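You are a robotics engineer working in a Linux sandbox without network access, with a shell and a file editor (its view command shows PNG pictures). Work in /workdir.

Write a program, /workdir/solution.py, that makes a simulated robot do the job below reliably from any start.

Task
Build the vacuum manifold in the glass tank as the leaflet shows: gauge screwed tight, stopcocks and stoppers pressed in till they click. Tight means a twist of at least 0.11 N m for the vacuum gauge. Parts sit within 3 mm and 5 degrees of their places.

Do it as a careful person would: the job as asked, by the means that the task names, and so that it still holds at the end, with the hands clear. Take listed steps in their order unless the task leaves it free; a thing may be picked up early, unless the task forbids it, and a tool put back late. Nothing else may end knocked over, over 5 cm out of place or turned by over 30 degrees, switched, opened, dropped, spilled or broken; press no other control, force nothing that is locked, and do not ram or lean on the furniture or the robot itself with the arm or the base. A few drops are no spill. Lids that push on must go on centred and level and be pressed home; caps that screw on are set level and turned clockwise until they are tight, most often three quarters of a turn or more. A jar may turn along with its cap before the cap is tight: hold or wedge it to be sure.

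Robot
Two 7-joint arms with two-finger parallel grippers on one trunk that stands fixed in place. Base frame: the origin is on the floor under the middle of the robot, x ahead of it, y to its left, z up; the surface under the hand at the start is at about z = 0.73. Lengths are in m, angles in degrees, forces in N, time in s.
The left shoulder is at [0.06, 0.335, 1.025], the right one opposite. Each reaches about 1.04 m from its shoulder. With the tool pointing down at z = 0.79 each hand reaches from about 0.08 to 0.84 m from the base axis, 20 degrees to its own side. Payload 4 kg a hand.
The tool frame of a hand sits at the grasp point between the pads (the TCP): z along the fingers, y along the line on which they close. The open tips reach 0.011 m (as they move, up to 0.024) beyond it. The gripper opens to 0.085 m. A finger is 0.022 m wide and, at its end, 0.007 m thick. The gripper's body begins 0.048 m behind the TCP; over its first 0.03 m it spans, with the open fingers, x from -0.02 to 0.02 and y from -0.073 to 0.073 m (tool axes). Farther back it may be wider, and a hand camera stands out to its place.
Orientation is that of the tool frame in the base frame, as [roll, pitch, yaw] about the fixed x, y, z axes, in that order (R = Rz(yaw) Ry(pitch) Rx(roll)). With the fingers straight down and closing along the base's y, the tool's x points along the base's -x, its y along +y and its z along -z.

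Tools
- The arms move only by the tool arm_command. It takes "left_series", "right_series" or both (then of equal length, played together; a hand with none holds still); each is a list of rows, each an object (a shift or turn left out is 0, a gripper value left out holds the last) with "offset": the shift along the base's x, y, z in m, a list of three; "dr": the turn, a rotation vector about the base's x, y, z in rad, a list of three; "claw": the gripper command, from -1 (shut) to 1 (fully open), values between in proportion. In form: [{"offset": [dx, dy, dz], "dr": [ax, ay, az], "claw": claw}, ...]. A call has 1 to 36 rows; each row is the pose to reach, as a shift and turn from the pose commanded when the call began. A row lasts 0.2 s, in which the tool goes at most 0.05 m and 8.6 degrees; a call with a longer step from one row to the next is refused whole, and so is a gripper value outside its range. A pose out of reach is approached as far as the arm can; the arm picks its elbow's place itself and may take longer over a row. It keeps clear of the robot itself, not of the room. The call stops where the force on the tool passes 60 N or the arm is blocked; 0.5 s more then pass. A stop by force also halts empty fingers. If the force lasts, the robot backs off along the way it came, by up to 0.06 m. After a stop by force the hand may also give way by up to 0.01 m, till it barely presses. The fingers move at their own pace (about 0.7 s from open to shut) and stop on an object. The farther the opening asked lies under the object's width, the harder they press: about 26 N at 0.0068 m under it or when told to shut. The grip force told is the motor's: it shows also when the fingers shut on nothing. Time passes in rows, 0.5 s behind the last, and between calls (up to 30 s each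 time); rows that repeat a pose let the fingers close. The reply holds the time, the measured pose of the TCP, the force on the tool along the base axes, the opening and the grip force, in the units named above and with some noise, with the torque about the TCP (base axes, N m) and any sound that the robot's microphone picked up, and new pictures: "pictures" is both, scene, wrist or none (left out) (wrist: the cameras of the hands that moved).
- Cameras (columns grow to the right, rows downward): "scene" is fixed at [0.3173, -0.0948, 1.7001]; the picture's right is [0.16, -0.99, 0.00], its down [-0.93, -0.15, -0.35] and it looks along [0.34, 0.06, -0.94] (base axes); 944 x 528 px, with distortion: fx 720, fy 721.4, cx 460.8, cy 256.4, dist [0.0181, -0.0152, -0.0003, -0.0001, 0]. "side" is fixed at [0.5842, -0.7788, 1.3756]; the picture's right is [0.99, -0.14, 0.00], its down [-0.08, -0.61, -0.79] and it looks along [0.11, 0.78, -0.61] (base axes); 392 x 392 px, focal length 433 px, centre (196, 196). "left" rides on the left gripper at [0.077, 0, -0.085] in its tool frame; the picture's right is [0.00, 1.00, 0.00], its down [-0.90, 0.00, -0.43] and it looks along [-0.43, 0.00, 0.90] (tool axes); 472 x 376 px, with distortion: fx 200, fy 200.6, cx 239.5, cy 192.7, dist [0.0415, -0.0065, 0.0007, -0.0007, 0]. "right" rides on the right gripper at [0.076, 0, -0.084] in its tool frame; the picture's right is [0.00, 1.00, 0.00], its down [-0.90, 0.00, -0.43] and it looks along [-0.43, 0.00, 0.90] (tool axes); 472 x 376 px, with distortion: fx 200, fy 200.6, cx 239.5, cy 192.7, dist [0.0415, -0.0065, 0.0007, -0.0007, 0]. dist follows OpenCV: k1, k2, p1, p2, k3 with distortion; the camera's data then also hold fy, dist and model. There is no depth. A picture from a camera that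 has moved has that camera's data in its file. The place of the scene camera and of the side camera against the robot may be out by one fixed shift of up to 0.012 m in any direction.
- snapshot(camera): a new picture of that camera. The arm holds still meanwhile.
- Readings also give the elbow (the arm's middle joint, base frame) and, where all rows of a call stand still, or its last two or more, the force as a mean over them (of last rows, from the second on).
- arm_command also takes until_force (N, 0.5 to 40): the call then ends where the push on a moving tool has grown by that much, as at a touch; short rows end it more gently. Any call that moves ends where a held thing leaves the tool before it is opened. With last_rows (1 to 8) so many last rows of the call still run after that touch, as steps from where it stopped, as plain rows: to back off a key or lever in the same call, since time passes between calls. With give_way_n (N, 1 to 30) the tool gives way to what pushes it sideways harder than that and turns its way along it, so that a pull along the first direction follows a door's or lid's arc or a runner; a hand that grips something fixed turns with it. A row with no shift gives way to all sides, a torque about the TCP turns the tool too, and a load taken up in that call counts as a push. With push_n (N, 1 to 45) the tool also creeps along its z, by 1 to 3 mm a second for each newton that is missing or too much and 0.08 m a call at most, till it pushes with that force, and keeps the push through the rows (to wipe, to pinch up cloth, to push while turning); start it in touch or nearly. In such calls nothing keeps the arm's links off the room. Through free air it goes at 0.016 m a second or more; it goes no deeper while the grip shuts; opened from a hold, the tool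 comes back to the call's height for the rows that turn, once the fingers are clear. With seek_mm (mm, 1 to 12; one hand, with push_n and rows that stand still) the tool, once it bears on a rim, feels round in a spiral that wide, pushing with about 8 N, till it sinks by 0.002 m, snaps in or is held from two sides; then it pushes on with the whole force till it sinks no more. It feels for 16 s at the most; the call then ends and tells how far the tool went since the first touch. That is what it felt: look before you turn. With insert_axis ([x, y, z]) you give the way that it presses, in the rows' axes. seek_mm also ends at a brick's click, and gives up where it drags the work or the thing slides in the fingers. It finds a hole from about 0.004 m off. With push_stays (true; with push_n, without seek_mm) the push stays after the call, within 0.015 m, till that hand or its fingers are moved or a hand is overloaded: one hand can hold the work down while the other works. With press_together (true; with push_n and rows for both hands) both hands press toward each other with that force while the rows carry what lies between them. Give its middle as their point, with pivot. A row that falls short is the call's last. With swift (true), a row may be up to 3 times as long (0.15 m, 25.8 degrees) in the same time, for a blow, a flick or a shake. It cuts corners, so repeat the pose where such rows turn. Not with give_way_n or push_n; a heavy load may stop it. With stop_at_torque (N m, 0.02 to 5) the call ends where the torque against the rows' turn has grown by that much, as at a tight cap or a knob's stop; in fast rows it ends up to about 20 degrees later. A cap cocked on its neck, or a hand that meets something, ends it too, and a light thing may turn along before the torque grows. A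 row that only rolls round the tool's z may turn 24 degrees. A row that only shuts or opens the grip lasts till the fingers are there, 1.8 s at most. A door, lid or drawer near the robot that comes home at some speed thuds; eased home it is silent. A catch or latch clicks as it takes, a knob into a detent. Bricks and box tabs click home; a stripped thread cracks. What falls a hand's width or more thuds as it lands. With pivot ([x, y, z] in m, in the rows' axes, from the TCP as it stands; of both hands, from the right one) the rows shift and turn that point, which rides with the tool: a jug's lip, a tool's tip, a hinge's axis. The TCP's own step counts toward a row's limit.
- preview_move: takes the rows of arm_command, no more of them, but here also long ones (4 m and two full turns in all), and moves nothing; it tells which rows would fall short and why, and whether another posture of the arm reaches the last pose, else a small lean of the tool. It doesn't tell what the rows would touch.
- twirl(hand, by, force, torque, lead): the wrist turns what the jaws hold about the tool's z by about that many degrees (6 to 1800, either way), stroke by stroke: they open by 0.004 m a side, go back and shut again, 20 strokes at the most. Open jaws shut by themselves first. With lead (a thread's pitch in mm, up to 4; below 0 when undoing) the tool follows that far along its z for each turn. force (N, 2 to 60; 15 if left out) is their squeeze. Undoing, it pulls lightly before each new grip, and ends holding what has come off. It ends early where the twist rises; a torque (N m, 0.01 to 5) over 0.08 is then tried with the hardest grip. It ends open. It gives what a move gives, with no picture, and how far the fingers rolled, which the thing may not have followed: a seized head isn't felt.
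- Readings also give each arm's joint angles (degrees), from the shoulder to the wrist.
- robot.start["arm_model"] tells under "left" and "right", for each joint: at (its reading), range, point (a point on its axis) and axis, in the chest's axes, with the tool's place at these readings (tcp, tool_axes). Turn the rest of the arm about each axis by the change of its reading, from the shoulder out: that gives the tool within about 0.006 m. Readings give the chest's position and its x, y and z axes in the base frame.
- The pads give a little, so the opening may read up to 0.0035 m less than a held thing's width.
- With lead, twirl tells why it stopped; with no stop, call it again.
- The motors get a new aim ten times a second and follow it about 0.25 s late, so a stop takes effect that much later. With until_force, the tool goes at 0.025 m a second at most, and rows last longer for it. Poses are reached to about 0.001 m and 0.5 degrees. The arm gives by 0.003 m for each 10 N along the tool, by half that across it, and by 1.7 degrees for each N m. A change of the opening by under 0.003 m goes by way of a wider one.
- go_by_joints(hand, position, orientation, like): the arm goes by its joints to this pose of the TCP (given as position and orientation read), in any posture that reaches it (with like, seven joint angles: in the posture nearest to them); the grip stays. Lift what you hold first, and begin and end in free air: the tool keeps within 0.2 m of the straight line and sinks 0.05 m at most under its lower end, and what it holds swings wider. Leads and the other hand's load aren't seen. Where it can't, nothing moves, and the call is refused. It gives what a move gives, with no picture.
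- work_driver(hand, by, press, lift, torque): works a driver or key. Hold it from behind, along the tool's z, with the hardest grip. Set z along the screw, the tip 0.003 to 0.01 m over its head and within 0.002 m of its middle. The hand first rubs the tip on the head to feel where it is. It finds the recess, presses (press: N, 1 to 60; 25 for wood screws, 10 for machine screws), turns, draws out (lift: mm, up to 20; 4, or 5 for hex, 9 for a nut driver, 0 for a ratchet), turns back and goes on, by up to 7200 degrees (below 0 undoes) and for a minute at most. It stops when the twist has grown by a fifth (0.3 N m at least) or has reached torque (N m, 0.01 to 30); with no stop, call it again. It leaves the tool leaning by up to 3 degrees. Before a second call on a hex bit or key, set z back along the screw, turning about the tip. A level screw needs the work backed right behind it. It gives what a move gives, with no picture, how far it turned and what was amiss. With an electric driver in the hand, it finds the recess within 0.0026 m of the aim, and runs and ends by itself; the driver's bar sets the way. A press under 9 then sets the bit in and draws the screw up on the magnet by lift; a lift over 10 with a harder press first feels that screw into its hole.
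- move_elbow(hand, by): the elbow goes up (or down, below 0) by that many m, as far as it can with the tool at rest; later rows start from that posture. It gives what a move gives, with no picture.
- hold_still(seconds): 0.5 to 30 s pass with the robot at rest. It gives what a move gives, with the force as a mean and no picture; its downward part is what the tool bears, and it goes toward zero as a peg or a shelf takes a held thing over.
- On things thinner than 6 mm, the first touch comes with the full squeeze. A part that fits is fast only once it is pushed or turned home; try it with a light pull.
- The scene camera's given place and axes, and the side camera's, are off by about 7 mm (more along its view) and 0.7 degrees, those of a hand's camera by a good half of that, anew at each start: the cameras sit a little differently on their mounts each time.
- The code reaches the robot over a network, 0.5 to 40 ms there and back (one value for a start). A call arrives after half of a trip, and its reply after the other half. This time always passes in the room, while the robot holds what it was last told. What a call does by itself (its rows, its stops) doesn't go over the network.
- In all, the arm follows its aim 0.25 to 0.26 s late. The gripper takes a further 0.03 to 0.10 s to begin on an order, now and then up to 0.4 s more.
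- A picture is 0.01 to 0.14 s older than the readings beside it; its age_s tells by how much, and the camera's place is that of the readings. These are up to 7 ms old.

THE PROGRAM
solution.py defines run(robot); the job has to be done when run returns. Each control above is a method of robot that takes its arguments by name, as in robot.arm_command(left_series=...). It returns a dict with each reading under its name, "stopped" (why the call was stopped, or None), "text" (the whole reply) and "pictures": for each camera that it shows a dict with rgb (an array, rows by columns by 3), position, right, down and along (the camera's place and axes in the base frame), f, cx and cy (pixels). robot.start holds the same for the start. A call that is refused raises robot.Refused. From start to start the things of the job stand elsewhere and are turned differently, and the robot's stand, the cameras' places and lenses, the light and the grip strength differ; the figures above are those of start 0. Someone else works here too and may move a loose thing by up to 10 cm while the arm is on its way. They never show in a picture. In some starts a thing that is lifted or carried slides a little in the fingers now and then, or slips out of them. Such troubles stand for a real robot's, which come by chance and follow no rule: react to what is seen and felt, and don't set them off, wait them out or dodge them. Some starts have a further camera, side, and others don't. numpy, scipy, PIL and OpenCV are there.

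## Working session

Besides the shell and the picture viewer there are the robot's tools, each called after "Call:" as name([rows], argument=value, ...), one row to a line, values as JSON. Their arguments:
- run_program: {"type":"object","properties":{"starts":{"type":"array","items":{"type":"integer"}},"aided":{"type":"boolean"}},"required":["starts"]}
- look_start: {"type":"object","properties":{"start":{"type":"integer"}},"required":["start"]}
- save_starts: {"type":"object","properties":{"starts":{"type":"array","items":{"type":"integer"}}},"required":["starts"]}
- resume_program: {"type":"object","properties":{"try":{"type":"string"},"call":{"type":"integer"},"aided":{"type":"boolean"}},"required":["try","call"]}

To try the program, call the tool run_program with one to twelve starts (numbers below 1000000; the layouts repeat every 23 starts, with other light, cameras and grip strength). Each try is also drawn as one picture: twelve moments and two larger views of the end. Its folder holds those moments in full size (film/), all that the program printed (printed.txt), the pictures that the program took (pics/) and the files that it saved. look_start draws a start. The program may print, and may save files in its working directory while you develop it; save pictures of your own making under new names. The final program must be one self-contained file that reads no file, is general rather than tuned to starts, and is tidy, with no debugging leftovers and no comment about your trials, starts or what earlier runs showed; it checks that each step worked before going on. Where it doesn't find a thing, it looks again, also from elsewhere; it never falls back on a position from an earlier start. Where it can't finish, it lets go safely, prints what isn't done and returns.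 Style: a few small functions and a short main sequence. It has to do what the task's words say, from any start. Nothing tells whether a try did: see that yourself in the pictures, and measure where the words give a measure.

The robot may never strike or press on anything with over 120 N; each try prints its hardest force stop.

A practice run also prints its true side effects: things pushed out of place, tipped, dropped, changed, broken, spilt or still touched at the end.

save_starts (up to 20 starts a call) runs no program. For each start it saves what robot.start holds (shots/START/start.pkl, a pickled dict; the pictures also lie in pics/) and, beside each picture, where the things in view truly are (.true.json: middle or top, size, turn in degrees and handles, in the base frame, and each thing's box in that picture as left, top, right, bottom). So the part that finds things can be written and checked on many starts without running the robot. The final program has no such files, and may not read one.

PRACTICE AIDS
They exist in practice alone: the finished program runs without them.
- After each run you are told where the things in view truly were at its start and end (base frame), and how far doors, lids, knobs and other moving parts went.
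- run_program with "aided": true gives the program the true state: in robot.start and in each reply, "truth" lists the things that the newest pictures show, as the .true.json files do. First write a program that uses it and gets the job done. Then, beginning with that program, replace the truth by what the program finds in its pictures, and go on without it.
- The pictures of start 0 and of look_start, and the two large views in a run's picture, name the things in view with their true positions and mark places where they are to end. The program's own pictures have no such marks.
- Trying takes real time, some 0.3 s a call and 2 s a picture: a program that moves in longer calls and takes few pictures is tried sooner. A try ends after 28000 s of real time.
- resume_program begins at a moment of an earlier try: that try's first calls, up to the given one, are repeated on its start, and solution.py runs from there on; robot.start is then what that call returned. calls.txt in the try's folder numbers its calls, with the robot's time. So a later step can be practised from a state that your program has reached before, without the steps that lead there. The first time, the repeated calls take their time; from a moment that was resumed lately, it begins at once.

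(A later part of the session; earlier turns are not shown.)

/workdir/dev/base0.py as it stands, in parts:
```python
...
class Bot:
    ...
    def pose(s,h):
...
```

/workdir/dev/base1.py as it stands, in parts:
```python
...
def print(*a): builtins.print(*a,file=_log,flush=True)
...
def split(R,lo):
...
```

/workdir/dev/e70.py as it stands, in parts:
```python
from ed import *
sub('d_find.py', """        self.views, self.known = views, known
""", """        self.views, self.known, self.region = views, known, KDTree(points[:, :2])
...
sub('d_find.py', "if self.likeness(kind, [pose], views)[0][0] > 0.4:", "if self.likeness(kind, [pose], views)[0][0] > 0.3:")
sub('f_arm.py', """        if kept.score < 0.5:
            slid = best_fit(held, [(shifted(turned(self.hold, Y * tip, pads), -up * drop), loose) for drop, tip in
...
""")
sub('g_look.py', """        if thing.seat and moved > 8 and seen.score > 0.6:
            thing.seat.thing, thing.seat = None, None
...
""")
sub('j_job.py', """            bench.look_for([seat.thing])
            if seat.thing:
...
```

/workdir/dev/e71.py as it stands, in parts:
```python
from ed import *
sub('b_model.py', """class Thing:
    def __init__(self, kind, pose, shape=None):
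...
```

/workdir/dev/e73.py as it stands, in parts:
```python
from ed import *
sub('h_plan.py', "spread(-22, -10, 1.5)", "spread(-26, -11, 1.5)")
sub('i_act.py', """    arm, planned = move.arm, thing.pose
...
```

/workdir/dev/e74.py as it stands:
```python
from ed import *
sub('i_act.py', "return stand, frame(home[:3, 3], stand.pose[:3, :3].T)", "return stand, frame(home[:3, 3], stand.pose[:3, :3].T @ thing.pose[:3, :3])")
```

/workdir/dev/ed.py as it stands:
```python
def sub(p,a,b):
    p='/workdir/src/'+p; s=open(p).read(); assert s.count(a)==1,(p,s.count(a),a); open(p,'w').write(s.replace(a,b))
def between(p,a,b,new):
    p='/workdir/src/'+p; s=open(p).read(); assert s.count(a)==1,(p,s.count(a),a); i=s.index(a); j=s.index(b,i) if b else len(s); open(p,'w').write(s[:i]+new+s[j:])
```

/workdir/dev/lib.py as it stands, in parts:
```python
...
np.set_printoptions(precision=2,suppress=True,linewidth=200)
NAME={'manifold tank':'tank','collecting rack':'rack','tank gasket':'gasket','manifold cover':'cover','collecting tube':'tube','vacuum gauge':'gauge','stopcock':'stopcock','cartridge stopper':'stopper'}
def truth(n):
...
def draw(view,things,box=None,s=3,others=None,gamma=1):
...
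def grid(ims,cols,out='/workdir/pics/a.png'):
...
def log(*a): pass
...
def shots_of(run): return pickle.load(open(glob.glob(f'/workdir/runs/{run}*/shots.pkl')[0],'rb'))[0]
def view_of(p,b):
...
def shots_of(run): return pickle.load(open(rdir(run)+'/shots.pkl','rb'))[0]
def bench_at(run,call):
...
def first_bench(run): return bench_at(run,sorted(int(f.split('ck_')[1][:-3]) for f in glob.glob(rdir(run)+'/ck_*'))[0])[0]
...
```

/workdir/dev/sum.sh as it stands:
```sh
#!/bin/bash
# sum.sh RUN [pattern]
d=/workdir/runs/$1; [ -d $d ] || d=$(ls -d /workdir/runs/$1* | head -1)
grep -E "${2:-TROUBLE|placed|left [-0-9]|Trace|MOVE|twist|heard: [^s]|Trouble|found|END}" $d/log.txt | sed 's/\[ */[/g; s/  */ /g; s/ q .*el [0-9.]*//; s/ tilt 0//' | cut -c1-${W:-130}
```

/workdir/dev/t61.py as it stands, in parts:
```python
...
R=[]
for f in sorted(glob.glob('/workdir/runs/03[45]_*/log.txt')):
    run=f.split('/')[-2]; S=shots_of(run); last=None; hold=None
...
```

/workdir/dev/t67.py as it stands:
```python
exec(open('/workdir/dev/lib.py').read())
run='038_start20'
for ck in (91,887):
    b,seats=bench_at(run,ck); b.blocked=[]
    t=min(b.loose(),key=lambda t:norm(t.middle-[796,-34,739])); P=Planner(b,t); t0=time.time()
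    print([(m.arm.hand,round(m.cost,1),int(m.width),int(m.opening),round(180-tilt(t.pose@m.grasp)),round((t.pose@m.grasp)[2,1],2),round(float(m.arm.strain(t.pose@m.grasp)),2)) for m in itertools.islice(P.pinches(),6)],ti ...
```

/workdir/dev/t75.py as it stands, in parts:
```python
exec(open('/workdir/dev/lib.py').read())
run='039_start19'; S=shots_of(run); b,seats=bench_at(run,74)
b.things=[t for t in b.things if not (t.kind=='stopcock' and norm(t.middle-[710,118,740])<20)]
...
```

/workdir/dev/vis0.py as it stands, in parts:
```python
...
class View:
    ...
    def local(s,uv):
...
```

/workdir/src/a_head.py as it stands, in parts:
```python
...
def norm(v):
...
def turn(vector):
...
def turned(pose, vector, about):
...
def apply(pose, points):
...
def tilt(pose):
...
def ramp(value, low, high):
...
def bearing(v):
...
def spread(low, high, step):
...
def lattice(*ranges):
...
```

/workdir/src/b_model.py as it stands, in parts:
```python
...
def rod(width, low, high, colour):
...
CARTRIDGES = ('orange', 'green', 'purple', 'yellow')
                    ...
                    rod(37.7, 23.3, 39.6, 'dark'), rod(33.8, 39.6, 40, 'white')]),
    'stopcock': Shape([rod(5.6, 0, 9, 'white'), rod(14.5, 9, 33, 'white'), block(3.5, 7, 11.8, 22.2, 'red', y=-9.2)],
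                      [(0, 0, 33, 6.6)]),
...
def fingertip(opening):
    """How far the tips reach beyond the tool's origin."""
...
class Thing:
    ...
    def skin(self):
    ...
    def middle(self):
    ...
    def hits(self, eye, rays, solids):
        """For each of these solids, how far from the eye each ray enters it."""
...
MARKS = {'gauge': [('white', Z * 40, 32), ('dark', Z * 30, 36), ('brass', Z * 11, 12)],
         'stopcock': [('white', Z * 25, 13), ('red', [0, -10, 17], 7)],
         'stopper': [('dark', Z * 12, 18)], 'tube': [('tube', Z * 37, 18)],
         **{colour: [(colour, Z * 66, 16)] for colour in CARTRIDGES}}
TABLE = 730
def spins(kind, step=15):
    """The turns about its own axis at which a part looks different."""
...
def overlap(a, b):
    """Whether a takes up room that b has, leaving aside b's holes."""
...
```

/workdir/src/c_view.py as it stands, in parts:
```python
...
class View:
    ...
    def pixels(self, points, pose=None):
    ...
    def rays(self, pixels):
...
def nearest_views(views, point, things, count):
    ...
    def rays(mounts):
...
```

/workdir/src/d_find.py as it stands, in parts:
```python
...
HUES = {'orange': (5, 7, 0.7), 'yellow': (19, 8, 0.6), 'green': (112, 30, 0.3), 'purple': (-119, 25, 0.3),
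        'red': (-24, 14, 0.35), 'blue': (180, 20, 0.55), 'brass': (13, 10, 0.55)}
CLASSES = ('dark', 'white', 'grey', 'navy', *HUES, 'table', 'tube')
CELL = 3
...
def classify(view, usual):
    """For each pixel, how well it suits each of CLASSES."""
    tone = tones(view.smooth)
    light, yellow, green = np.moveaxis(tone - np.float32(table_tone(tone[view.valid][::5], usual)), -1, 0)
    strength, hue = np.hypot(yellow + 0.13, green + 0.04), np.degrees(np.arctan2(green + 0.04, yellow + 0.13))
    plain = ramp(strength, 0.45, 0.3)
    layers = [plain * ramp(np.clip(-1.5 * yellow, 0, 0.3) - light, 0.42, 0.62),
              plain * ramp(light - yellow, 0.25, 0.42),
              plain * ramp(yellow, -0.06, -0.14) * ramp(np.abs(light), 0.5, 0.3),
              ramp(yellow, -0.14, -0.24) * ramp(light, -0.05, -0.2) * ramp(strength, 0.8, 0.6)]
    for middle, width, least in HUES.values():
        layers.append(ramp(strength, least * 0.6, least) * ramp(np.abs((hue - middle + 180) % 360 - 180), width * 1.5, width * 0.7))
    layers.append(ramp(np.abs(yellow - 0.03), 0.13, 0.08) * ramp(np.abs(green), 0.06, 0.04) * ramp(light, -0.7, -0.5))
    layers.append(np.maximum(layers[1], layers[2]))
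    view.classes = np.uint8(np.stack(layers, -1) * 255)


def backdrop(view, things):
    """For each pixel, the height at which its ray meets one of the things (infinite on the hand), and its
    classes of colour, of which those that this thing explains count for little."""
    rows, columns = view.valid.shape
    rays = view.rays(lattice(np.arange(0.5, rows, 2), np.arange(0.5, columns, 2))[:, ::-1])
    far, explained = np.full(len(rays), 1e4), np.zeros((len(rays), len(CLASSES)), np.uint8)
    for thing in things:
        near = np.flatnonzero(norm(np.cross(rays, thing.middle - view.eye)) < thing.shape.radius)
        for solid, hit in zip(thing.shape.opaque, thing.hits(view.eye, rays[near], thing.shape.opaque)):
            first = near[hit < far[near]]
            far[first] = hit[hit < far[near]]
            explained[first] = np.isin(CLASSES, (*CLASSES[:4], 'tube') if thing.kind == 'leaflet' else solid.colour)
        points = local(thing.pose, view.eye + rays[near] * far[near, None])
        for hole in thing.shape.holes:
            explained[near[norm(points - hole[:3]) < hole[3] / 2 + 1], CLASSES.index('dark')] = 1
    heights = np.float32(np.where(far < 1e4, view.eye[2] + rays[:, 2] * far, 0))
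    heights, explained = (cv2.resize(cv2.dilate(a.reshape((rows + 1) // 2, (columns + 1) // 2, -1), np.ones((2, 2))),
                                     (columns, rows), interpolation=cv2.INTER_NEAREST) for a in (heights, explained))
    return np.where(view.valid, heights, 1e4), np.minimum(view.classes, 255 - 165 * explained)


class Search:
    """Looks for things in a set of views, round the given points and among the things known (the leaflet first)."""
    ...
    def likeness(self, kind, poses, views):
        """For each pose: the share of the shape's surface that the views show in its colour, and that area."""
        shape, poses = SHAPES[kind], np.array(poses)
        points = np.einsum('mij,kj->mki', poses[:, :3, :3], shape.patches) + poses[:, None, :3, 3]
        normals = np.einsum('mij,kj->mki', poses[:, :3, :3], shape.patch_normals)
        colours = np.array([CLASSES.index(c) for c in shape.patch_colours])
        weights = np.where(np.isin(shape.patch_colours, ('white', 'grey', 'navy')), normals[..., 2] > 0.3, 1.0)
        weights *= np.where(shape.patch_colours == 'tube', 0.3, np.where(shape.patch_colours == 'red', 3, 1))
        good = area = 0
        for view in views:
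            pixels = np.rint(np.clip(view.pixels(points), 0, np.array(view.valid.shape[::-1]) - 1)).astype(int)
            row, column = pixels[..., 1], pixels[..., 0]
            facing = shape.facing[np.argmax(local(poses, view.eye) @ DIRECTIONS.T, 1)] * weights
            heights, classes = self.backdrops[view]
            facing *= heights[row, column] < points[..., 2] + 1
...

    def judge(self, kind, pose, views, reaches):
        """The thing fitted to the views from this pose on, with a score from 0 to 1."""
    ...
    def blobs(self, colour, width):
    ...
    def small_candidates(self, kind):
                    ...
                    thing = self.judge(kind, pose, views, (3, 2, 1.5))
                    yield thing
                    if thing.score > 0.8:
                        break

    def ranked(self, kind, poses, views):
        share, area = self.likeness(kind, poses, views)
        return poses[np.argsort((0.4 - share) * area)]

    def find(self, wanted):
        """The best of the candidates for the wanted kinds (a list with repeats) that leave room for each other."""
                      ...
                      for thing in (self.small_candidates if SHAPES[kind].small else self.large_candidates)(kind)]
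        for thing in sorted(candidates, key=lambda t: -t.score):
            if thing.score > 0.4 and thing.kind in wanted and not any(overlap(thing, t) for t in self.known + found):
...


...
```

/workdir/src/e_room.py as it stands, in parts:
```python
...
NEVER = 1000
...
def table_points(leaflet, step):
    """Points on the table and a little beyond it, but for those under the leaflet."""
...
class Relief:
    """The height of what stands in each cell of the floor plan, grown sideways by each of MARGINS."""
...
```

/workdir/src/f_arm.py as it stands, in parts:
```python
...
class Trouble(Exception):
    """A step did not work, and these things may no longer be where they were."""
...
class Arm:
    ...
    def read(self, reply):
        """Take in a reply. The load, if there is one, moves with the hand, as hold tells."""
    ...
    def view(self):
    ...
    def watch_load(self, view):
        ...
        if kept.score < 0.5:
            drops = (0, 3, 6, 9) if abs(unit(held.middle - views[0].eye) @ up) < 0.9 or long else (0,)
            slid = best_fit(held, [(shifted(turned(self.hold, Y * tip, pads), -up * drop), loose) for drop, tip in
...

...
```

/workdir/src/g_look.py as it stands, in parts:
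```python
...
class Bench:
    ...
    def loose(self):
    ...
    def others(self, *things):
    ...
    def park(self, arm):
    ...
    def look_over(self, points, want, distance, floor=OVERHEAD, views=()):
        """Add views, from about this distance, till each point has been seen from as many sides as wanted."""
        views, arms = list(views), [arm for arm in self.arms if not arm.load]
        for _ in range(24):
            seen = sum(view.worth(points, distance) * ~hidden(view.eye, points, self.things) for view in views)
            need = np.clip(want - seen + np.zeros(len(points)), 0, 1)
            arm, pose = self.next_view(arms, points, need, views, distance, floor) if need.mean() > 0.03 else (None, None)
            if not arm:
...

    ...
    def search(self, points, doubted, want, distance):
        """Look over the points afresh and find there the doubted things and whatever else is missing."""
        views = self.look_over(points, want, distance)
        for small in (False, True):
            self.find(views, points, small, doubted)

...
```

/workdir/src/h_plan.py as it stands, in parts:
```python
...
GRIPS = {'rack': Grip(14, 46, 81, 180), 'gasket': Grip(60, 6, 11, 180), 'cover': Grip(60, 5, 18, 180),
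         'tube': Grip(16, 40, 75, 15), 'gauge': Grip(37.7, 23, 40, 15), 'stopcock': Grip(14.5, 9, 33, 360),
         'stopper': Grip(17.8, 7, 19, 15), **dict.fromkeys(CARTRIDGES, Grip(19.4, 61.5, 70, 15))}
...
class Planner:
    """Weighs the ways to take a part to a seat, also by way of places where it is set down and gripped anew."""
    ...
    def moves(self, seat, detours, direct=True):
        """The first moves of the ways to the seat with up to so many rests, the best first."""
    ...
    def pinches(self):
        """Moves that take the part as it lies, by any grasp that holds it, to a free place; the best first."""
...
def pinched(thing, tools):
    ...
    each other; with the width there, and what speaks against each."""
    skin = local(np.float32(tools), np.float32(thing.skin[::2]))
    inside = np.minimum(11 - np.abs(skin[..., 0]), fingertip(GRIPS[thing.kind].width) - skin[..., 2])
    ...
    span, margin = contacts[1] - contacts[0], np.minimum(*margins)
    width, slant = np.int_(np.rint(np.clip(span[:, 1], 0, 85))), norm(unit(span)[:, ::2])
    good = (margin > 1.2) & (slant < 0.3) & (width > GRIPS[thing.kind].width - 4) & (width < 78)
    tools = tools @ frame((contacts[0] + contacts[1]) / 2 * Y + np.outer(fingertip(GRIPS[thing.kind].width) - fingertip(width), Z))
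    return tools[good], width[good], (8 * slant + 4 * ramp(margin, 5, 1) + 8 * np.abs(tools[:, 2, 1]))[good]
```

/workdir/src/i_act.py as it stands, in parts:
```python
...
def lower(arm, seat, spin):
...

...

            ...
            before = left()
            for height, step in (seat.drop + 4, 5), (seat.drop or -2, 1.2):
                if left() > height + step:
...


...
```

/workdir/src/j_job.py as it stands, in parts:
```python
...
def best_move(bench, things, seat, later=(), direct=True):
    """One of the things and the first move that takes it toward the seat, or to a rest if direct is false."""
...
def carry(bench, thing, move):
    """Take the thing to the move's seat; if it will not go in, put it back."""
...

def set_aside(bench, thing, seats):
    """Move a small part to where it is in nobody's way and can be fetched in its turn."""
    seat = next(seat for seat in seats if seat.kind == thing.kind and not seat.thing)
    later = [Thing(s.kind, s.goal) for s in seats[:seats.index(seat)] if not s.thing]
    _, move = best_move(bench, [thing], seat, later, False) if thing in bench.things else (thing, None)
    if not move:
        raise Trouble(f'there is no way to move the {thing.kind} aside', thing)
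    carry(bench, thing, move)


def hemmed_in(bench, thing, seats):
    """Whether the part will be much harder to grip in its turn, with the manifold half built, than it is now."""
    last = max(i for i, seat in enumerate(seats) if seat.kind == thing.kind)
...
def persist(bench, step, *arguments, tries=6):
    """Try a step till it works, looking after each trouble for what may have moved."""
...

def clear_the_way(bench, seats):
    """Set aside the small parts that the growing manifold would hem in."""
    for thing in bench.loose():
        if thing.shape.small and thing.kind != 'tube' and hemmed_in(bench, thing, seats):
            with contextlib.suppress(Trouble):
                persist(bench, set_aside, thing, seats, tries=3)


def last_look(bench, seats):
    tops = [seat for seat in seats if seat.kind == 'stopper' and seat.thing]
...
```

```bash
cd /workdir/dev; cat > t76.py <<'EOF'
import sys
exec(open('/workdir/dev/lib.py').read())
if len(sys.argv)>2: exec(open(sys.argv[2]).read())
def report(tag,found,tr):
    out=[]
    for t in found:
        mid=apply(t.pose,t.shape.middle-Y*2.7); d=min([norm(mid-x) for x in tr]+[99]); out.append('%.2f/%d%s'%(t.score,tilt(t.pose),'' if d<3.5 else '!%d@%s'%(d,mid.round().astype(int))))
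    print(tag,len(tr),*out,flush=True)
part=int(sys.argv[1])
runs=sorted(glob.glob('/workdir/runs/03[589]_start*'))
for r in runs[part::2]:
    run=r.split('/')[-1]; n=int(run.split('start')[1]); S=shots_of(run); b=first_bench(run)
    if b.things[0].kind!='leaflet': continue
    end=int(re.search(r'\[(\d+) \d+\]\s+found',open(r+'/log.txt').read()).group(1))
    V=[view_of(p,b) for p in S if p['call']<=end]; known=[t for t in b.things if not t.shape.small]
    tr=[np.array(t['centre'])*1000 for t in truth(n) if t['name']=='stopcock']
    t0=time.time(); found=Search(V,table_points(b.things[0],30),known).find(['stopcock']*5+['gauge','stopper','stopper','stopper','stopper',*CARTRIDGES])
    report(run+' %ds'%(time.time()-t0),[t for t in found if t.kind=='stopcock'],tr)
if part==0:
    run='039_start19'; S=shots_of(run); b,_=bench_at(run,74); t=b.things[-1]
    for lo,hi in ((55,103),(61,73),(1,60),(74,103)):
        V=[view_of(p,b) for p in S if lo<=p['call']<=hi]
        report(f'19 {lo}-{hi}',Search(V,lattice(spread(700,760,10),spread(100,160,10),[740]),b.others(t)).find(['stopcock']),[np.array([710,118,740])])
else:
    run='039_start19'; S=shots_of(run); b,_=bench_at(run,1048)
    for lo,hi in ((1048,1095),(1095,1157),(1157,1205),(1205,1269),(376,430)):
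        V=[view_of(p,b) for p in S if lo<=p['call']<=hi]
        report(f'19 {lo}-{hi} {len(V)}',Search(V,table_points(b.things[0],30),b.things if lo>1000 else bench_at(run,605)[0].things).find(['stopcock']),[np.array([713,127,738])])
EOF
nproc; (python3 t76.py 0 > o0.txt 2>&1 &) ; python3 t76.py 1 > o1.txt 2>&1; sleep 20; cat o0.txt o1.txt
```

```text
2
035_start0 15s 2 0.87/0 0.85/0!99@[ 906 -285  746] 0.88/0!95@[ 447 -310  746] 0.81/0
035_start18 13s 2 0.80/0 0.76/0 0.75/0!99@[749 -48 746] 0.73/0!99@[ 751 -194  746]
035_start5 13s 2 0.83/0!69@[ 643 -228  746] 0.81/0 0.81/0 0.78/0!99@[ 642 -285  746]
038_start17 13s 2 0.80/0!44@[546 -95 746] 0.78/0 0.79/0!99@[ 675 -248  753] 0.76/0
038_start20 17s 2 0.82/0 0.82/0 0.80/0!99@[ 919 -213  746] 0.75/0!99@[ 750 -206  746]
038_start22 15s 2 0.87/0!99@[663 110 746] 0.85/0 0.85/0!99@[925 -93 746] 0.80/0
039_start14 11s 2 0.89/0!99@[ 527 -157  746] 0.88/0!99@[ 663 -362  746] 0.86/0 0.72/90
039_start20 15s 2 0.86/0 0.75/0!99@[ 750 -206  746] 0.78/0 0.76/0!99@[ 920 -213  746]
039_start5 13s 2 0.83/0 0.83/0!69@[ 643 -228  746] 0.85/0 0.76/0!99@[ 643 -285  746]
19 55-103 1
19 61-73 1
19 1-60 1
19 74-103 1 0.49/87
035_start14 12s 2 0.91/0!99@[ 527 -157  746] 0.84/0 0.84/0!99@[ 663 -362  746] 0.78/89
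035_start4 13s 2 0.86/0!99@[624 -57 746] 0.87/0 0.82/0!99@[ 868 -233  746] 0.80/0
035_start7 15s 2 0.84/0 0.75/0 0.72/0!99@[ 441 -145  746] 0.65/0!99@[ 452 -203  746]
038_start19 13s 2 0.86/0!99@[ 578 -122  746] 0.83/0!99@[448  38 746] 0.60/0
038_start21 14s 2 0.90/0!99@[438 276 746] 0.88/0!63@[ 651 -154  753] 0.88/0 0.88/0
038_start3 14s 2 0.84/0 0.88/0!51@[811  48 746] 0.80/0!99@[ 748 -121  746] 0.82/0 0.42/91!99@[ 211 -384  736]
039_start19 13s 2 0.84/0!99@[448  38 746] 0.85/0!99@[ 578 -122  746] 0.81/0
039_start4 13s 2 0.87/0!99@[624 -57 746] 0.82/0!99@[ 868 -233  746] 0.85/0 0.80/0 0.41/91!99@[ 509 -324  740]
039_start8 14s 2 0.83/0!99@[748  88 746] 0.81/0 0.78/0!96@[ 547 -122  746] 0.87/0
19 1048-1095 15 1
19 1095-1157 19 1
19 1157-1205 15 1
19 1205-1269 20 1
19 376-430 17 1
```

```bash
cd /workdir/dev; cat > e75.py <<'EOF'
from ed import *
sub('b_model.py', "rod(5.6, 0, 9, 'white'), rod(14.5, 9, 33, 'white')", "rod(5.6, 0, 9, 'milky'), rod(14.5, 9, 33, 'milky')")
sub('b_model.py', "'stopcock': [('white', Z * 25, 13),", "'stopcock': [('milky', Z * 21, 14),")
sub('d_find.py', "*HUES, 'table', 'tube')", "*HUES, 'table', 'tube', 'milky')")
sub('d_find.py', """    layers.append(np.maximum(layers[1], layers[2]))
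""", """    layers += [np.maximum(layers[1], layers[2] * share) for share in (1, 0.75)]
""")
sub('d_find.py', """            explained[first] = np.isin(CLASSES, (*CLASSES[:4], 'tube') if thing.kind == 'leaflet' else solid.colour)
""", """            explained[first] = np.isin(CLASSES, (*CLASSES[:4], 'tube') if thing.kind == 'leaflet' else solid.colour)
""")
sub('d_find.py', """    return np.where(view.valid, heights, 1e4), np.minimum(view.classes, 255 - 165 * explained)
""", """    classes = np.minimum(view.classes, 255 - 165 * explained)
    classes[..., -1] = np.maximum(classes[..., 1], classes[..., 2] * 0.75)
    return np.where(view.valid, heights, 1e4), classes
""")
sub('d_find.py', "np.isin(shape.patch_colours, ('white', 'grey', 'navy'))", "np.isin(shape.patch_colours, ('white', 'milky', 'grey', 'navy'))")
EOF
python3 e75.py; sed -i "s/'' if d<3.5 else/'' if d<3.5 or (d>40 and t.score>0.6 and tilt(t.pose)<1) else/" t76.py; (python3 t76.py 0 > o0.txt 2>&1 &) ; python3 t76.py 1 > o1.txt 2>&1; sleep 15; cat o0.txt o1.txt
```

```text
035_start0 14s 2 0.87/0 0.85/0 0.88/0 0.81/0
035_start18 14s 2 0.80/0 0.76/0 0.75/0 0.73/0
035_start5 14s 2 0.83/0 0.80/0 0.81/0 0.78/0
038_start17 15s 2 0.80/0 0.78/0 0.79/0 0.76/0
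038_start20 19s 2 0.82/0 0.81/0 0.80/0 0.80/0
038_start22 17s 2 0.87/0 0.85/0 0.85/0 0.80/0 0.40/86!99@[620 -63 743]
039_start14 14s 2 0.89/0 0.89/0 0.86/0 0.72/90
039_start20 18s 2 0.86/0 0.81/0 0.75/0 0.76/0
039_start5 15s 2 0.83/0 0.83/0 0.85/0 0.77/0
19 55-103 1
19 61-73 1 0.76/88
19 1-60 1
19 74-103 1 0.43/92
035_start14 12s 2 0.89/0 0.84/0 0.84/0 0.79/89
035_start4 14s 2 0.86/0 0.87/0 0.82/0 0.80/0 0.41/93!99@[ 509 -324  739]
035_start7 15s 2 0.84/0 0.77/0 0.75/0 0.72/0
038_start19 15s 2 0.86/0 0.83/0 0.70/87 0.67/0
038_start21 16s 2 0.90/0 0.88/0 0.88/0 0.86/0 0.43/84!99@[609 103 742]
038_start3 17s 2 0.84/0 0.88/0 0.80/0 0.82/0
039_start19 15s 2 0.84/0 0.85/0 0.72/86 0.81/0 0.44/90!99@[611  46 742]
039_start4 16s 2 0.87/0 0.82/0 0.85/0 0.80/0 0.47/113!99@[ 511 -320  740]
039_start8 16s 2 0.85/0 0.80/0 0.81/0 0.87/0
19 1048-1095 15 1 0.55/82
19 1095-1157 19 1 0.47/90!99@[ 814 -178  735]
19 1157-1205 15 1
19 1205-1269 20 1
19 376-430 17 1 0.54/79
```

```bash
cd /workdir/dev; cat > t77.py <<'EOF'
exec(open('/workdir/dev/lib.py').read())
run='039_start19'; S=shots_of(run)
def show(tag,V,pts,known,c):
    s=Search(V,pts,known)
    print(tag,'blobs',[(i,x.round().tolist()) for i,x in enumerate(s.blobs('milky',14)) if norm(x-c)<25],[(i,x.round().tolist()) for i,x in enumerate(s.blobs('red',7)) if norm(x-c)<25])
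    print('   ',[(t.middle.round().tolist(),round(tilt(t.pose)),round(bearing(t.pose[:3,2])),round(t.score,2),[k.kind for k in known if overlap(t,k)]) for t in s.small_candidates('stopcock') if norm(t.middle-c)<20 and t.score>0.3])
b,_=bench_at(run,74); t=b.things[-1]
for lo,hi in ((55,103),(1,60)):
    show(lo,[view_of(p,b) for p in S if lo<=p['call']<=hi],lattice(spread(700,760,10),spread(100,160,10),[740]),b.others(t),t.middle)
b,_=bench_at(run,1048); c=np.array([713,127,740.]); ims=[]
for lo,hi in ((1048,1095),(1095,1157),(1157,1205),(1205,1269)):
    V=[view_of(p,b) for p in S if lo<=p['call']<=hi]
    show(lo,V,table_points(b.things[0],30),b.things,c)
    N=nearest_views(V,c,b.things,5); print('   ',[round(norm(v.eye-c)) for v in N])
    for v in (N+N[-1:]*5)[:5]:
        p=v.pixels(c); r=45*200/local(v.pose,c)[2]; ims.append(cv2.resize(draw(v,[],(p[0]-r,p[1]-r,p[0]+r,p[1]+r),220/2/r),(220,220)))
grid(ims,5)
EOF
python3 t77.py
```

```text
55 blobs [(2, [709.0, 118.0, 744.0])] []
    [([701.0, 116.0, 743.0], 87, 13, np.float64(0.46), ['tank']), ([702.0, 114.0, 743.0], 89, 24, np.float64(0.34), ['tank']), ([701.0, 116.0, 744.0], 90, 11, np.float64(0.52), ['tank'])]
1 blobs [(2, [712.0, 118.0, 744.0])] []
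    [([706.0, 114.0, 746.0], 0, 0, np.float64(0.35), []), ([701.0, 116.0, 743.0], 92, 13, np.float64(0.63), ['tank']), ([701.0, 116.0, 744.0], 92, 14, np.float64(0.63), ['tank']), ([701.0, 116.0, 744.0], 92, 14, np.float64(0.62), ['tank']), ([703.0, 111.0, 743.0], 88, 38, np.float64(0.32), [])]
1048 blobs [(0, [728.0, 121.0, 737.0]), (6, [704.0, 127.0, 751.0])] [(13, [716.0, 121.0, 751.0])]
    [([729.0, 127.0, 741.0], 83, -124, np.float64(0.44), ['purple']), ([726.0, 119.0, 742.0], 96, -129, np.float64(0.47), ['purple']), ([724.0, 119.0, 743.0], 99, 57, np.float64(0.52), ['purple']), ([723.0, 120.0, 741.0], 97, 49, np.float64(0.5), ['purple']), ([705.0, 125.0, 743.0], 99, 33, np.float64(0.5), []), ([713.0, 119.0, 744.0], 88, 138, np.float64(0.39), ['purple']), ([715.0, 128.0, 743.0], 89, -157, np.float64(0.38), ['purple']), ([713.0, 130.0, 743.0], 83, -148, np.float64(0.55), []), ([722.0, 114.0, 738.0], 92, 57, np.float64(0.34), ['purple']), ([723.0, 115.0, 737.0], 91, 54, np.float64(0.42), ['purple']), ([718.0, 113.0, 737.0], 91, 31, np.float64(0.34), ['purple']), ([723.0, 113.0, 737.0], 85, 76, np.float64(0.38), ['purple'])]
    [265, 343, 356, 363]
1095 blobs [(0, [722.0, 109.0, 737.0]), (3, [707.0, 127.0, 751.0])] [(0, [713.0, 118.0, 737.0])]
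    [([725.0, 118.0, 738.0], 89, -122, np.float64(0.4), ['purple']), ([712.0, 113.0, 738.0], 97, -22, np.float64(0.34), ['purple']), ([715.0, 119.0, 743.0], 91, 115, np.float64(0.3), ['purple']), ([717.0, 120.0, 743.0], 88, 114, np.float64(0.31), ['purple'])]
    [202, 228, 232, 237, 307]
1157 blobs [(0, [722.0, 112.0, 737.0]), (1, [731.0, 124.0, 737.0]), (7, [707.0, 127.0, 751.0])] [(3, [713.0, 121.0, 737.0])]
    [([724.0, 120.0, 741.0], 92, -120, np.float64(0.46), ['purple']), ([724.0, 120.0, 741.0], 87, -111, np.float64(0.39), ['purple']), ([722.0, 113.0, 742.0], 96, 66, np.float64(0.33), ['purple']), ([720.0, 113.0, 741.0], 96, 58, np.float64(0.48), ['purple']), ([726.0, 122.0, 742.0], 92, -122, np.float64(0.33), ['purple']), ([726.0, 125.0, 742.0], 88, -111, np.float64(0.33), ['purple']), ([727.0, 125.0, 741.0], 91, 50, np.float64(0.35), ['purple']), ([725.0, 121.0, 741.0], 96, 48, np.float64(0.37), ['purple']), ([717.0, 125.0, 744.0], 91, -177, np.float64(0.33), ['purple']), ([717.0, 124.0, 743.0], 90, 164, np.float64(0.32), ['purple']), ([716.0, 127.0, 743.0], 93, -164, np.float64(0.31), ['purple']), ([716.0, 119.0, 743.0], 90, 112, np.float64(0.35), ['purple']), ([716.0, 125.0, 742.0], 94, -33, np.float64(0.31), ['purple'])]
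    [256, 302, 349, 377, 384]
1205 blobs [(0, [722.0, 109.0, 737.0]), (3, [710.0, 127.0, 744.0])] [(4, [713.0, 118.0, 737.0])]
    [([721.0, 111.0, 741.0], 91, 59, np.float64(0.37), ['purple']), ([720.0, 111.0, 741.0], 93, 63, np.float64(0.37), ['purple']), ([725.0, 120.0, 742.0], 93, -111, np.float64(0.32), ['purple']), ([726.0, 119.0, 742.0], 96, -124, np.float64(0.35), ['purple']), ([715.0, 121.0, 743.0], 86, 165, np.float64(0.32), ['purple']), ([732.0, 133.0, 741.0], 95, 48, np.float64(0.38), ['purple']), ([713.0, 121.0, 742.0], 96, -28, np.float64(0.35), ['purple'])]
    [234, 237, 242, 262, 310]
```

```bash
cd /workdir/dev; cat > e76.py <<'EOF'
from ed import *
sub('d_find.py', """                    yield thing
                    if thing.score > 0.8:
                        break
""", """                    yield thing
                    if thing.score > 0.8:
                        break
                    if thing.score > 0.3 and tilt(pose) > 1 and kind in ('stopcock', 'stopper'):
                        reverse = turned(thing.pose, Z * 180, apply(thing.pose, MARKS[kind][0][1]))
                        yield self.judge(kind, self.ranked(kind, reverse @ spins(kind), views)[0], views, (3, 2, 1.5))
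""")
sub('d_find.py', """        points = local(thing.pose, view.eye + rays[near] * far[near, None])
""", """        tubes = thing.hits(view.eye, rays[near], [solid for solid in thing.shape.solids if solid.colour == 'tube'])
        explained[near[(tubes < far[near]).any(0)], 1:3] = 1
        points = local(thing.pose, view.eye + rays[near] * far[near, None])
""")
# slides either way
sub('f_arm.py', "drops = (0, 3, 6, 9) if", "drops = (0, 3, -3, 6, -6, 9) if")
sub('i_act.py', "for height, step in (seat.drop + 4, 5), (seat.drop or -2, 1.2):", "for height, step in (seat.drop + 4, 5), (seat.drop or (-2 if seat.depth else -8), 1.2):")
sub('g_look.py', """        views, arms = list(views), [arm for arm in self.arms if not arm.load]
""", """        views, arms = list(views), [arm for arm in self.arms if not arm.load]
        for arm in self.arms:
            if arm.load:
                self.park(arm)
""")
sub('g_look.py', """        views = self.look_over(points, want, distance)
        for small in (False, True):
""", """        views = self.look_over(points, want, distance)
        for small in (False, True) if views else ():
""")
EOF
python3 e76.py; (python3 t76.py 0 > o0.txt 2>&1 &) ; python3 t76.py 1 > o1.txt 2>&1; sleep 15; cat o0.txt o1.txt; cat > t78.py <<'EOF'
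exec(open('/workdir/dev/lib.py').read())
b,seats=bench_at('039_start19',74)
for t in b.things[-2:]:
    P=Planner(b,t); print(t.kind,P.pickups.min(),[(m.arm.hand,round(float(m.cost),1),int(m.width),int(m.opening),round(180-tilt(t.pose@m.grasp)),round(float((t.pose@m.grasp)[2,1]),2),round(float(apply(t.pose@m.grasp,Z*fingertip(m.width))[2]),1)) for m in itertools.islice(P.pinches(),6)])
EOF
python3 t78.py
```

```text
035_start0 16s 2 0.87/0 0.85/0 0.88/0 0.81/0 0.40/92!99@[602  -9 745]
035_start18 16s 2 0.80/0 0.76/0 0.75/0 0.73/0
035_start5 16s 2 0.83/0 0.80/0 0.81/0 0.78/0 0.64/88!99@[796 344 737]
038_start17 15s 2 0.80/0 0.78/0 0.79/0 0.76/0
038_start20 18s 2 0.82/0 0.81/0 0.80/0 0.80/0
038_start22 17s 2 0.87/0 0.85/0 0.85/0 0.80/0 0.41/88!99@[619 -64 743]
039_start14 13s 2 0.89/0 0.89/0 0.86/0 0.72/90
039_start20 16s 2 0.86/0 0.81/0 0.75/0 0.76/0
039_start5 14s 2 0.83/0 0.83/0 0.85/0 0.77/0
19 55-103 1 0.65/87
19 61-73 1 0.77/88
19 1-60 1 0.72/86
19 74-103 1 0.63/87
035_start14 13s 2 0.89/0 0.84/0 0.84/0 0.79/89
035_start4 15s 2 0.86/0 0.87/0 0.82/0 0.80/0 0.41/93!99@[ 509 -324  739]
035_start7 15s 2 0.84/0 0.77/0 0.75/0 0.72/0
038_start19 15s 2 0.86/0 0.83/0 0.71/86 0.67/0
038_start21 16s 2 0.90/0 0.88/0 0.88/0 0.86/0 0.43/97!99@[609 104 742]
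038_start3 16s 2 0.84/0 0.88/0 0.80/0 0.82/0 0.44/92!99@[629  40 742]
039_start19 15s 2 0.84/0 0.85/0 0.72/86 0.81/0 0.59/86!41@[737 149 737]
039_start4 15s 2 0.87/0 0.82/0 0.85/0 0.80/0 0.47/113!99@[ 511 -320  740]
039_start8 15s 2 0.85/0 0.80/0 0.81/0 0.87/0 0.44/101!99@[602  23 744]
19 1048-1095 15 1 0.59/78
19 1095-1157 19 1 0.47/90!99@[ 814 -178  735]
19 1157-1205 15 1
19 1205-1269 20 1
19 376-430 17 1 0.52/87
purple 1002.1387302145899 [('left', 10.6, 34, 39, 12, -0.09, 741.8), ('left', 10.6, 34, 39, 12, 0.09, 741.8)]
stopcock 9.5092094757491 [('left', 5.3, 14, 25, 12, 0.2, 741.1), ('left', 5.6, 14, 25, 12, -0.2, 741.1), ('left', 6.0, 14, 25, 12, 0.21, 739.3), ('left', 6.3, 14, 25, 12, -0.21, 739.3), ('left', 6.9, 14, 25, 12, 0.21, 740.8), ('left', 7.1, 14, 25, 12, 0.21, 740.7)]
```

```bash
cd /workdir/dev; cat > e77.py <<'EOF'
from ed import *
between('h_plan.py', "    skin = local(np.float32(tools), np.float32(thing.skin[::2]))", "    width, slant = ", """    skin, tip = local(np.float32(tools), np.float32(thing.skin[::2])), fingertip(GRIPS[thing.kind].width)
    near, contacts = (np.abs(skin[..., 0]) < 14) & (skin[..., 2] < tip + 6), []
    for side in (-1, 1):
        out = np.where(near, side * skin[..., 1], -NEVER)
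        touching = out > out.max(1, keepdims=True) - 0.4
        contacts.append(np.sum(skin * touching[..., None], 1) / touching.sum(1, keepdims=True))
    span, margin = contacts[1] - contacts[0], np.min([(11 - np.abs(at[:, 0]), tip - at[:, 2]) for at in contacts], (0, 1))
""")
sub('h_plan.py', "np.outer(fingertip(GRIPS[thing.kind].width) - fingertip(width), Z)", "np.outer(tip - fingertip(width), Z)")
sub('d_find.py', "for thing in sorted(candidates, key=lambda t: -t.score):", "for thing in sorted(candidates, key=lambda t: -t.score - 0.15 * (t.kind in CARTRIDGES)):")
between('j_job.py', "def set_aside(bench, thing, seats):", "def hemmed_in(", '''def set_aside(bench, thing, seats):
    """Move a small part to where it is in nobody's way and can be fetched in its turn."""
    seat = next(seat for seat in seats if seat.kind == thing.kind and not seat.thing)
    later = [Thing(s.kind, s.goal) for s in seats[:seats.index(seat)] if not s.thing]
    same = sorted((t for t in bench.loose() if t.kind == thing.kind), key=lambda t: norm(t.middle - thing.middle))
    thing, move = best_move(bench, same[:1], seat, later, False) if same else (thing, None)
    if not move:
        raise Trouble(f'there is no way to move the {thing.kind} aside', thing)
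    carry(bench, thing, move)


''')
between('j_job.py', "def clear_the_way(bench, seats):", "def last_look(", '''def clear_the_way(bench, seats):
    """Set aside the small parts that the growing manifold would hem in, the easiest first."""
    parts = [thing for thing in bench.loose() if thing.shape.small and thing.kind != 'tube' and hemmed_in(bench, thing, seats)]
    for thing in sorted(parts, key=lambda part: Planner(bench, part).pickups.min()):
        with contextlib.suppress(Trouble):
            persist(bench, set_aside, thing, seats, tries=3)


''')
EOF
cat ed.py; python3 e77.py; sed -n '/^def pinched/,$p' ../src/h_plan.py; cat >> t78.py <<'EOF'
b.things=b.things[:-1]; t=b.things[-1]
P=Planner(b,t); print(t.kind,P.pickups.min(),[(m.arm.hand,round(float(m.cost),1),int(m.width),int(m.opening),round(180-tilt(t.pose@m.grasp)),round(float((t.pose@m.grasp)[2,1]),2),round(float(apply(t.pose@m.grasp,Z*fingertip(m.width))[2]),1)) for m in itertools.islice(P.pinches(),6)])
b,seats=bench_at('039_start19',74); t=b.things[-1]; seat=next(s for s in seats if s.kind=='stopcock'); later=[Thing(s.kind,s.goal) for s in seats[:seats.index(seat)]]
for d in (1,2):
    print(d,[(m.arm.hand,round(float(m.cost),1),round(180-tilt(t.pose@m.grasp)),round(tilt(m.seat.goal))) for m in itertools.islice(Planner(b,t,later).moves(seat,d,False),5)])
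EOF
python3 t78.py; python3 t67.py; grep -h "PINCH" ../runs/03[589]*/log.txt | cut -c1-150
```

```text
def sub(p,a,b):
    p='/workdir/src/'+p; s=open(p).read(); assert s.count(a)==1,(p,s.count(a),a); open(p,'w').write(s.replace(a,b))
def between(p,a,b,new):
    p='/workdir/src/'+p; s=open(p).read(); assert s.count(a)==1,(p,s.count(a),a); i=s.index(a); j=s.index(b,i) if b else len(s); open(p,'w').write(s[:i]+new+s[j:])
def pinched(thing, tools):
    """Of these poses of the hand, centred on the part, those whose pads would meet it at two points across from
    each other; with the width there, and what speaks against each."""
    skin, tip = local(np.float32(tools), np.float32(thing.skin[::2])), fingertip(GRIPS[thing.kind].width)
    near, contacts = (np.abs(skin[..., 0]) < 14) & (skin[..., 2] < tip + 6), []
    for side in (-1, 1):
        out = np.where(near, side * skin[..., 1], -NEVER)
        touching = out > out.max(1, keepdims=True) - 0.4
        contacts.append(np.sum(skin * touching[..., None], 1) / touching.sum(1, keepdims=True))
    span, margin = contacts[1] - contacts[0], np.min([(11 - np.abs(at[:, 0]), tip - at[:, 2]) for at in contacts], (0, 1))
    width, slant = np.int_(np.rint(np.clip(span[:, 1], 0, 85))), norm(unit(span)[:, ::2])
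    good = (margin > 1.2) & (slant < 0.3) & (width > GRIPS[thing.kind].width - 4) & (width < 78)
    tools = tools @ frame((contacts[0] + contacts[1]) / 2 * Y + np.outer(tip - fingertip(width), Z))
    return tools[good], width[good], (8 * slant + 4 * ramp(margin, 5, 1) + 8 * np.abs(tools[:, 2, 1]))[good]
purple 1002.1387302145899 []
stopcock 9.5092094757491 [('left', 7.0, 14, 25, 12, 0.2, 741.1), ('left', 7.2, 14, 25, 12, -0.2, 741.1), ('left', 8.7, 14, 25, 12, 0.21, 740.7), ('left', 8.9, 14, 25, 12, -0.21, 740.7), ('left', 10.2, 14, 25, 12, 0.17, 740.0), ('left', 10.4, 14, 25, 12, -0.17, 740.0)]
purple 1002.1387302145899 []
1 []
2 []
[('right', np.float64(15.8), 20, 42, 19, np.float64(-0.32), 0.65), ('right', np.float64(15.8), 20, 42, 19, np.float64(0.32), 0.65)] 1.8030264377593994
[] 1.2859785556793213
[95 188] MOVE stopcock [ 766.  -212.1  737.9] 91 rightPINCH15 10.7 lean 126 open 37 37 to (None, array([ 465.6, -241.3,  738. ]), 91)
[88 188] MOVE stopcock [795.6  -2.2 746.5] 0 rightPINCH14 7.9 lean 24 open 36 36 to (None, array([ 650.3, -278.5,  730. ]), 0)
[95 180] MOVE yellow [796.3 360.4 737.8] 91 leftPINCH62 7.0 lean 95 open 73 84 to (None, array([629.7, 162.8, 740.3]), 91)
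[102 210] MOVE purple [741.  132.8 738.2] 88 leftPINCH16 13.2 lean 124 open 38 38 to (None, array([450.4, 152.9, 737.6]), 88)
[122 236] MOVE purple [740.7 133.2 738.3] 88 leftPINCH60 11.8 lean 95 open 71 82 to (None, array([473.4, 109.4, 737.6]), 88)
[659 1055] MOVE stopcock [634.   62.2 851.2] 87 leftPINCH34 5.1 lean 87 open 39 56 to (None, array([529.8,  19.1, 736.8]), 87)
[863 1335] MOVE stopcock [ 460.3 -370.4  737.7] 108 rightPINCH34 3.7 lean 108 open 56 56 to (None, array([533.5,  24.3, 749.1]), 108)
[865 1338] MOVE stopcock [ 460.3 -370.4  737.7] 108 rightPINCH34 3.7 lean 108 open 56 56 to (None, array([533.5,  24.3, 749.1]), 108)
[116 201] MOVE stopcock [ 765.8 -211.9  737.4] 91 rightPINCH11 7.8 lean 117 open 22 33 to (None, array([ 454.8, -314.6,  737.7]), 91)
[143 238] MOVE stopcock [ 766.1 -212.5  737.7] 90 rightPINCH17 6.5 lean 101 open 39 39 to (None, array([ 455.4, -314.5,  737.2]), 90)
[178 292] MOVE stopcock [ 775.3 -213.   737.9] 90 rightPINCH14 4.9 lean 102 open 36 36 to (None, array([ 461.8, -312.3,  738. ]), 90)
[99 194] MOVE purple [740.6 132.8 738.6] 88 leftPINCH34 13.0 lean 86 open 45 56 to (None, array([465.3,  92.7, 737.6]), 88)
[72 120] MOVE stopper [795.6 -34.1 739.3] 0 rightPINCH17 8.9 lean 19 open 39 39 to (None, array([415.6, -56. , 730. ]), 0)
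[87 170] MOVE stopcock [795.7  -2.2 746.5] 0 rightPINCH14 3.9 lean 19 open 36 36 to (None, array([ 801.3, -276.5,  730. ]), 0)
[95 173] MOVE yellow [796.3 360.7 738.3] 90 leftPINCH60 6.2 lean 91 open 71 82 to (None, array([609.5, 159.3, 739.8]), 90)
```

```bash
cd /workdir/dev; cat > e78.py <<'EOF'
from ed import *
between('h_plan.py', "    near, contacts = (np.abs", "    width, slant = ", """    inside, contacts, margins = np.minimum(11 - np.abs(skin[..., 0]), tip - 2 - skin[..., 2]), [], []
    for side in (-1, 1):
        out = np.where(inside > -5, side * skin[..., 1], -NEVER)
        touching = out > out.max(1, keepdims=True) - 0.4
        margins.append(np.max(np.where(touching, inside, -NEVER), 1))
        touching &= inside >= np.minimum(margins[-1], -2)[:, None]
        contacts.append(np.sum(skin * touching[..., None], 1) / touching.sum(1, keepdims=True))
    span, margin = contacts[1] - contacts[0], np.minimum(*margins)
""")
sub('h_plan.py', "4 * ramp(margin, 5, 1)", "5 * ramp(margin, 5, 1)")
EOF
python3 e78.py; python3 t78.py; python3 t67.py;  W=170 bash sum.sh 039_start14 "TROUBLE|MOVE stopc|found stopc|heard: [^s]|END|Trace"
```

```text
purple 1002.1387302145899 []
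stopcock 9.5092094757491 [('left', 8.4, 14, 25, 12, 0.2, 741.1), ('left', 8.6, 14, 25, 12, -0.2, 741.1), ('left', 9.7, 14, 25, 12, 0.21, 739.3), ('left', 10.0, 14, 25, 12, 0.21, 740.7), ('left', 10.0, 14, 25, 12, -0.21, 739.3), ('left', 10.2, 14, 25, 12, -0.21, 740.7)]
purple 1002.1387302145899 [('left', 14.7, 16, 38, 36, 0.05, 739.9), ('left', 14.8, 16, 38, 36, -0.05, 739.9)]
1 []
2 []
[] 1.902703046798706
[] 1.694777488708496
[54 75] found stopcock [526.4 -153.8 746.5] 0 0.87 None T?
[54 75] found stopcock [661.6 -363.9 746.5] 0 0.86 None T?
[54 75] found stopcock [777.9 -262.1 746.5] 0 0.84 None T[0.7 -0.7 -0.5] dyaw -4.6
[54 75] found stopcock [766. -211.6 736.9] 90 0.82 None T[-0. -0.2 0.2] tilt 90 dyaw -0.1
[70 123] found stopcock [765.8 -211.9 737.4] 91 0.78 [0.1 -0.1 -0.1] T[0.2 0.1 -0.1] tilt 90 dyaw -0.7
[116 201] MOVE stopcock [765.8 -211.9 737.4] 91 rightPINCH11 7.8 lean 117 open 22 33 to (None, array([454.8, -314.6, 737.7]), 91)
[127 220] TROUBLE the fingers did not shut on the stopcock as they should
[142 238] found stopcock [766.1 -212.5 737.7] 90 0.81 [0.1 -1.3 -0.8] T[-0.2 -0.2 -0.5] tilt 90 dyaw 0.8
[143 238] MOVE stopcock [766.1 -212.5 737.7] 90 rightPINCH17 6.5 lean 101 open 39 39 to (None, array([455.4, -314.5, 737.2]), 90)
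[152 260] TROUBLE the fingers did not shut on the stopcock as they should
[167 276] found stopcock [775.2 -212.7 737.3] 92 0.85 [8.3 -6.6 0.7] T[0.8 0.2 -0.2] tilt 90 dyaw -3.8
[177 292] found stopcock [775.3 -213. 737.9] 90 0.79 [0. -0.4 0.1] T[0.7 0.3 -0.5] tilt 90 dyaw -0.8
[178 292] MOVE stopcock [775.3 -213. 737.9] 90 rightPINCH14 4.9 lean 102 open 36 36 to (None, array([461.8, -312.3, 738. ]), 90)
[211 341] found stopcock [453.4 -299. 737.8] 91 0.86 [0.5 -1.2 0.2] T[0.5 0.8 -0.7] tilt 90 dyaw -2.1
[323 540] TROUBLE the gasket was not where it had been
[445 766] MOVE stopcock [526.3 -153.9 746.5] 0 right 2.0 lean 8 open 36.5 36.5 to seat
[466 802] MOVE stopcock [661.4 -364.2 746.5] 0 right 9.8 lean 8 open 36.5 36.5 to seat
[487 836] MOVE stopcock [777.9 -262.2 746.5] 0 right 7.7 lean 8 open 36.5 36.5 to seat
[508 864] MOVE stopcock [453.4 -299. 737.8] 91 right 24.9 lean 45 open 36.5 36.5 to ('parts stand', array([644.1, -237.3, 736.7]), 0)
[539 919] MOVE stopcock [644.3 -237.3 753.2] 0 right 5.5 lean 0 open 36.5 36.5 to seat
[636 1064] r arm 9 until_force=2.5 p [653.2 -61.3 942.9] w 17.8 F [0.0, -0.3, 0.2] Mz -0.02 heard: pop
[759 1253] END
```

```bash
cd /workdir/dev; cat > e79.py <<'EOF'
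from ed import *
sub('h_plan.py', "5 * ramp(margin, 5, 1)", "10 * ramp(margin, 4, -0.5)")
sub('h_plan.py', "(margin > 1.2) & (slant", "(margin > -0.5) & (slant")
EOF
python3 e79.py; python3 t78.py; python3 t67.py; cat > t79.py <<'EOF'
exec(open('/workdir/dev/lib.py').read())
def pl(b,t):
    P=Planner(b,t); print(t.kind,t.middle,P.pickups.min().round(1),[(m.arm.hand,round(float(m.cost),1),int(m.width),int(m.opening),round(180-tilt(t.pose@m.grasp)),round(float((t.pose@m.grasp)[2,1]),2),round(float(apply(t.pose@m.grasp,Z*fingertip(m.width))[2]),1)) for m in itertools.islice(P.pinches(),8)][::2])
for run,kind,c,hi in (('039_start14','stopcock',[766,-212,737],70),('039_start5','yellow',[796,360,738],72)):
    S=shots_of(run); b=first_bench(run); c=np.array(c,float)
    b.things=[t for t in b.things if not(t.kind==kind and tilt(t.pose)>30)]
    V=[view_of(p,b) for p in S if p['call']<=hi]
    t,=Search(V,c[None],b.things).find([kind]); b.things.append(t); pl(b,t)
    if kind=='stopcock':
        R=Relief(b.things,b.wall); h=R.layers[0].reshape(R.SIZE)
        im=cv2.applyColorMap(np.uint8(np.clip((h-TABLE)*2,0,255)),cv2.COLORMAP_TURBO)[320:440,230:350][::-1,::-1]
        grid([cv2.resize(im,None,fx=4,fy=4,interpolation=cv2.INTER_NEAREST)],1)
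EOF
python3 t79.py; awk -F'[][ ]' '($2>=122 && $2<=127)||($2>=148 && $2<=152)' ../runs/039_start14/log.txt | cut -c1-170
```

```text
purple 1002.1387302145899 []
stopcock 9.5092094757491 [('left', 8.9, 14, 25, 12, 0.21, 739.3), ('left', 9.0, 14, 25, 12, 0.2, 741.1), ('left', 9.1, 14, 25, 12, -0.21, 739.3), ('left', 9.2, 14, 25, 12, -0.2, 741.1), ('left', 9.8, 14, 25, 12, 0.21, 737.7), ('left', 10.0, 14, 25, 12, -0.21, 737.7)]
purple 1002.1387302145899 [('left', 15.9, 16, 38, 36, 0.05, 739.9), ('left', 15.9, 16, 38, 36, -0.05, 739.9), ('left', 19.1, 16, 38, 26, 0.04, 740.1), ('left', 19.3, 16, 38, 26, -0.04, 740.1), ('left', 20.1, 16, 38, 36, 0.05, 742.2), ('left', 20.2, 16, 38, 36, -0.05, 742.2)]
1 []
2 []
[('left', np.float64(21.4), 20, 42, 26, np.float64(0.28), 0.59), ('right', np.float64(22.0), 20, 42, 19, np.float64(-0.32), 0.65), ('right', np.float64(22.0), 20, 42, 19, np.float64(0.32), 0.65)] 2.7347896099090576
[] 2.2393972873687744
stopcock [ 765.84 -211.95  737.36] 1008.5 []
yellow [796.37 360.83 738.09] 1004.3 [('left', 7.1, 70, 75, 12, -0.0, 733.8), ('left', 7.3, 70, 75, 12, -0.0, 735.3), ('left', 8.1, 70, 75, 12, -0.07, 736.8), ('left', 8.5, 70, 75, 19, -0.0, 737.3)]
[122 214]    r arm 2 p [ 767.5 -211.   774.8] w 22.1 F [-0.2, 0.1, -0.6] Mz 0.0
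[123 216]    r arm 4 until_force=4 p [ 765.1 -211.6  765.6] w 22.1 F [0.7, 0.1, -0.4] Mz 0.01
[124 216]    r arm 2 p [ 767.  -211.2  766.4] w 22.1 F [0.7, -0.4, 0.0] Mz 0.03
[125 218]    r arm 1 p [ 768.2 -210.5  770.7] w 0.2 F [0.6, 0.6, 3.4] Mz 0.02
[126 219]    r arm 1 p [ 768.1 -210.5  770.9] w 21.9 F [-0.5, -0.2, 0.4] Mz -0.02
[127 220]    r arm 4 p [ 767.7 -211.8  797.4] w 21.9 F [0.2, -0.6, -0.4] Mz -0.01
[127 220] TROUBLE the fingers did not shut on the stopcock as they should
[148 255]    r arm 3 p [ 755.5 -210.2  771.9] w 38.8 F [-0.4, 0.4, 0.7] Mz -0.03
[149 256]    r arm 4 until_force=4 p [ 755.1 -210.1  760.8] w 38.8 F [0.3, 0.6, 0.7] Mz -0.04
[150 257]    r arm 1 p [ 756.5 -209.6  767. ] w 0.0 F [-0.8, 0.0, 0.3] Mz -0.02 stopped in row 1 (right hand): the held thing left the tool; the commanded pose is now the
[151 258]    r arm 1 p [ 756.7 -209.9  765.8] w 38.9 F [-0.1, 0.0, 0.5] Mz -0.03
[152 260]    r arm 4 p [ 756.5 -209.7  797. ] w 38.9 F [0.7, -0.1, -0.4] Mz -0.02
[152 260] TROUBLE the fingers did not shut on the stopcock as they should
```

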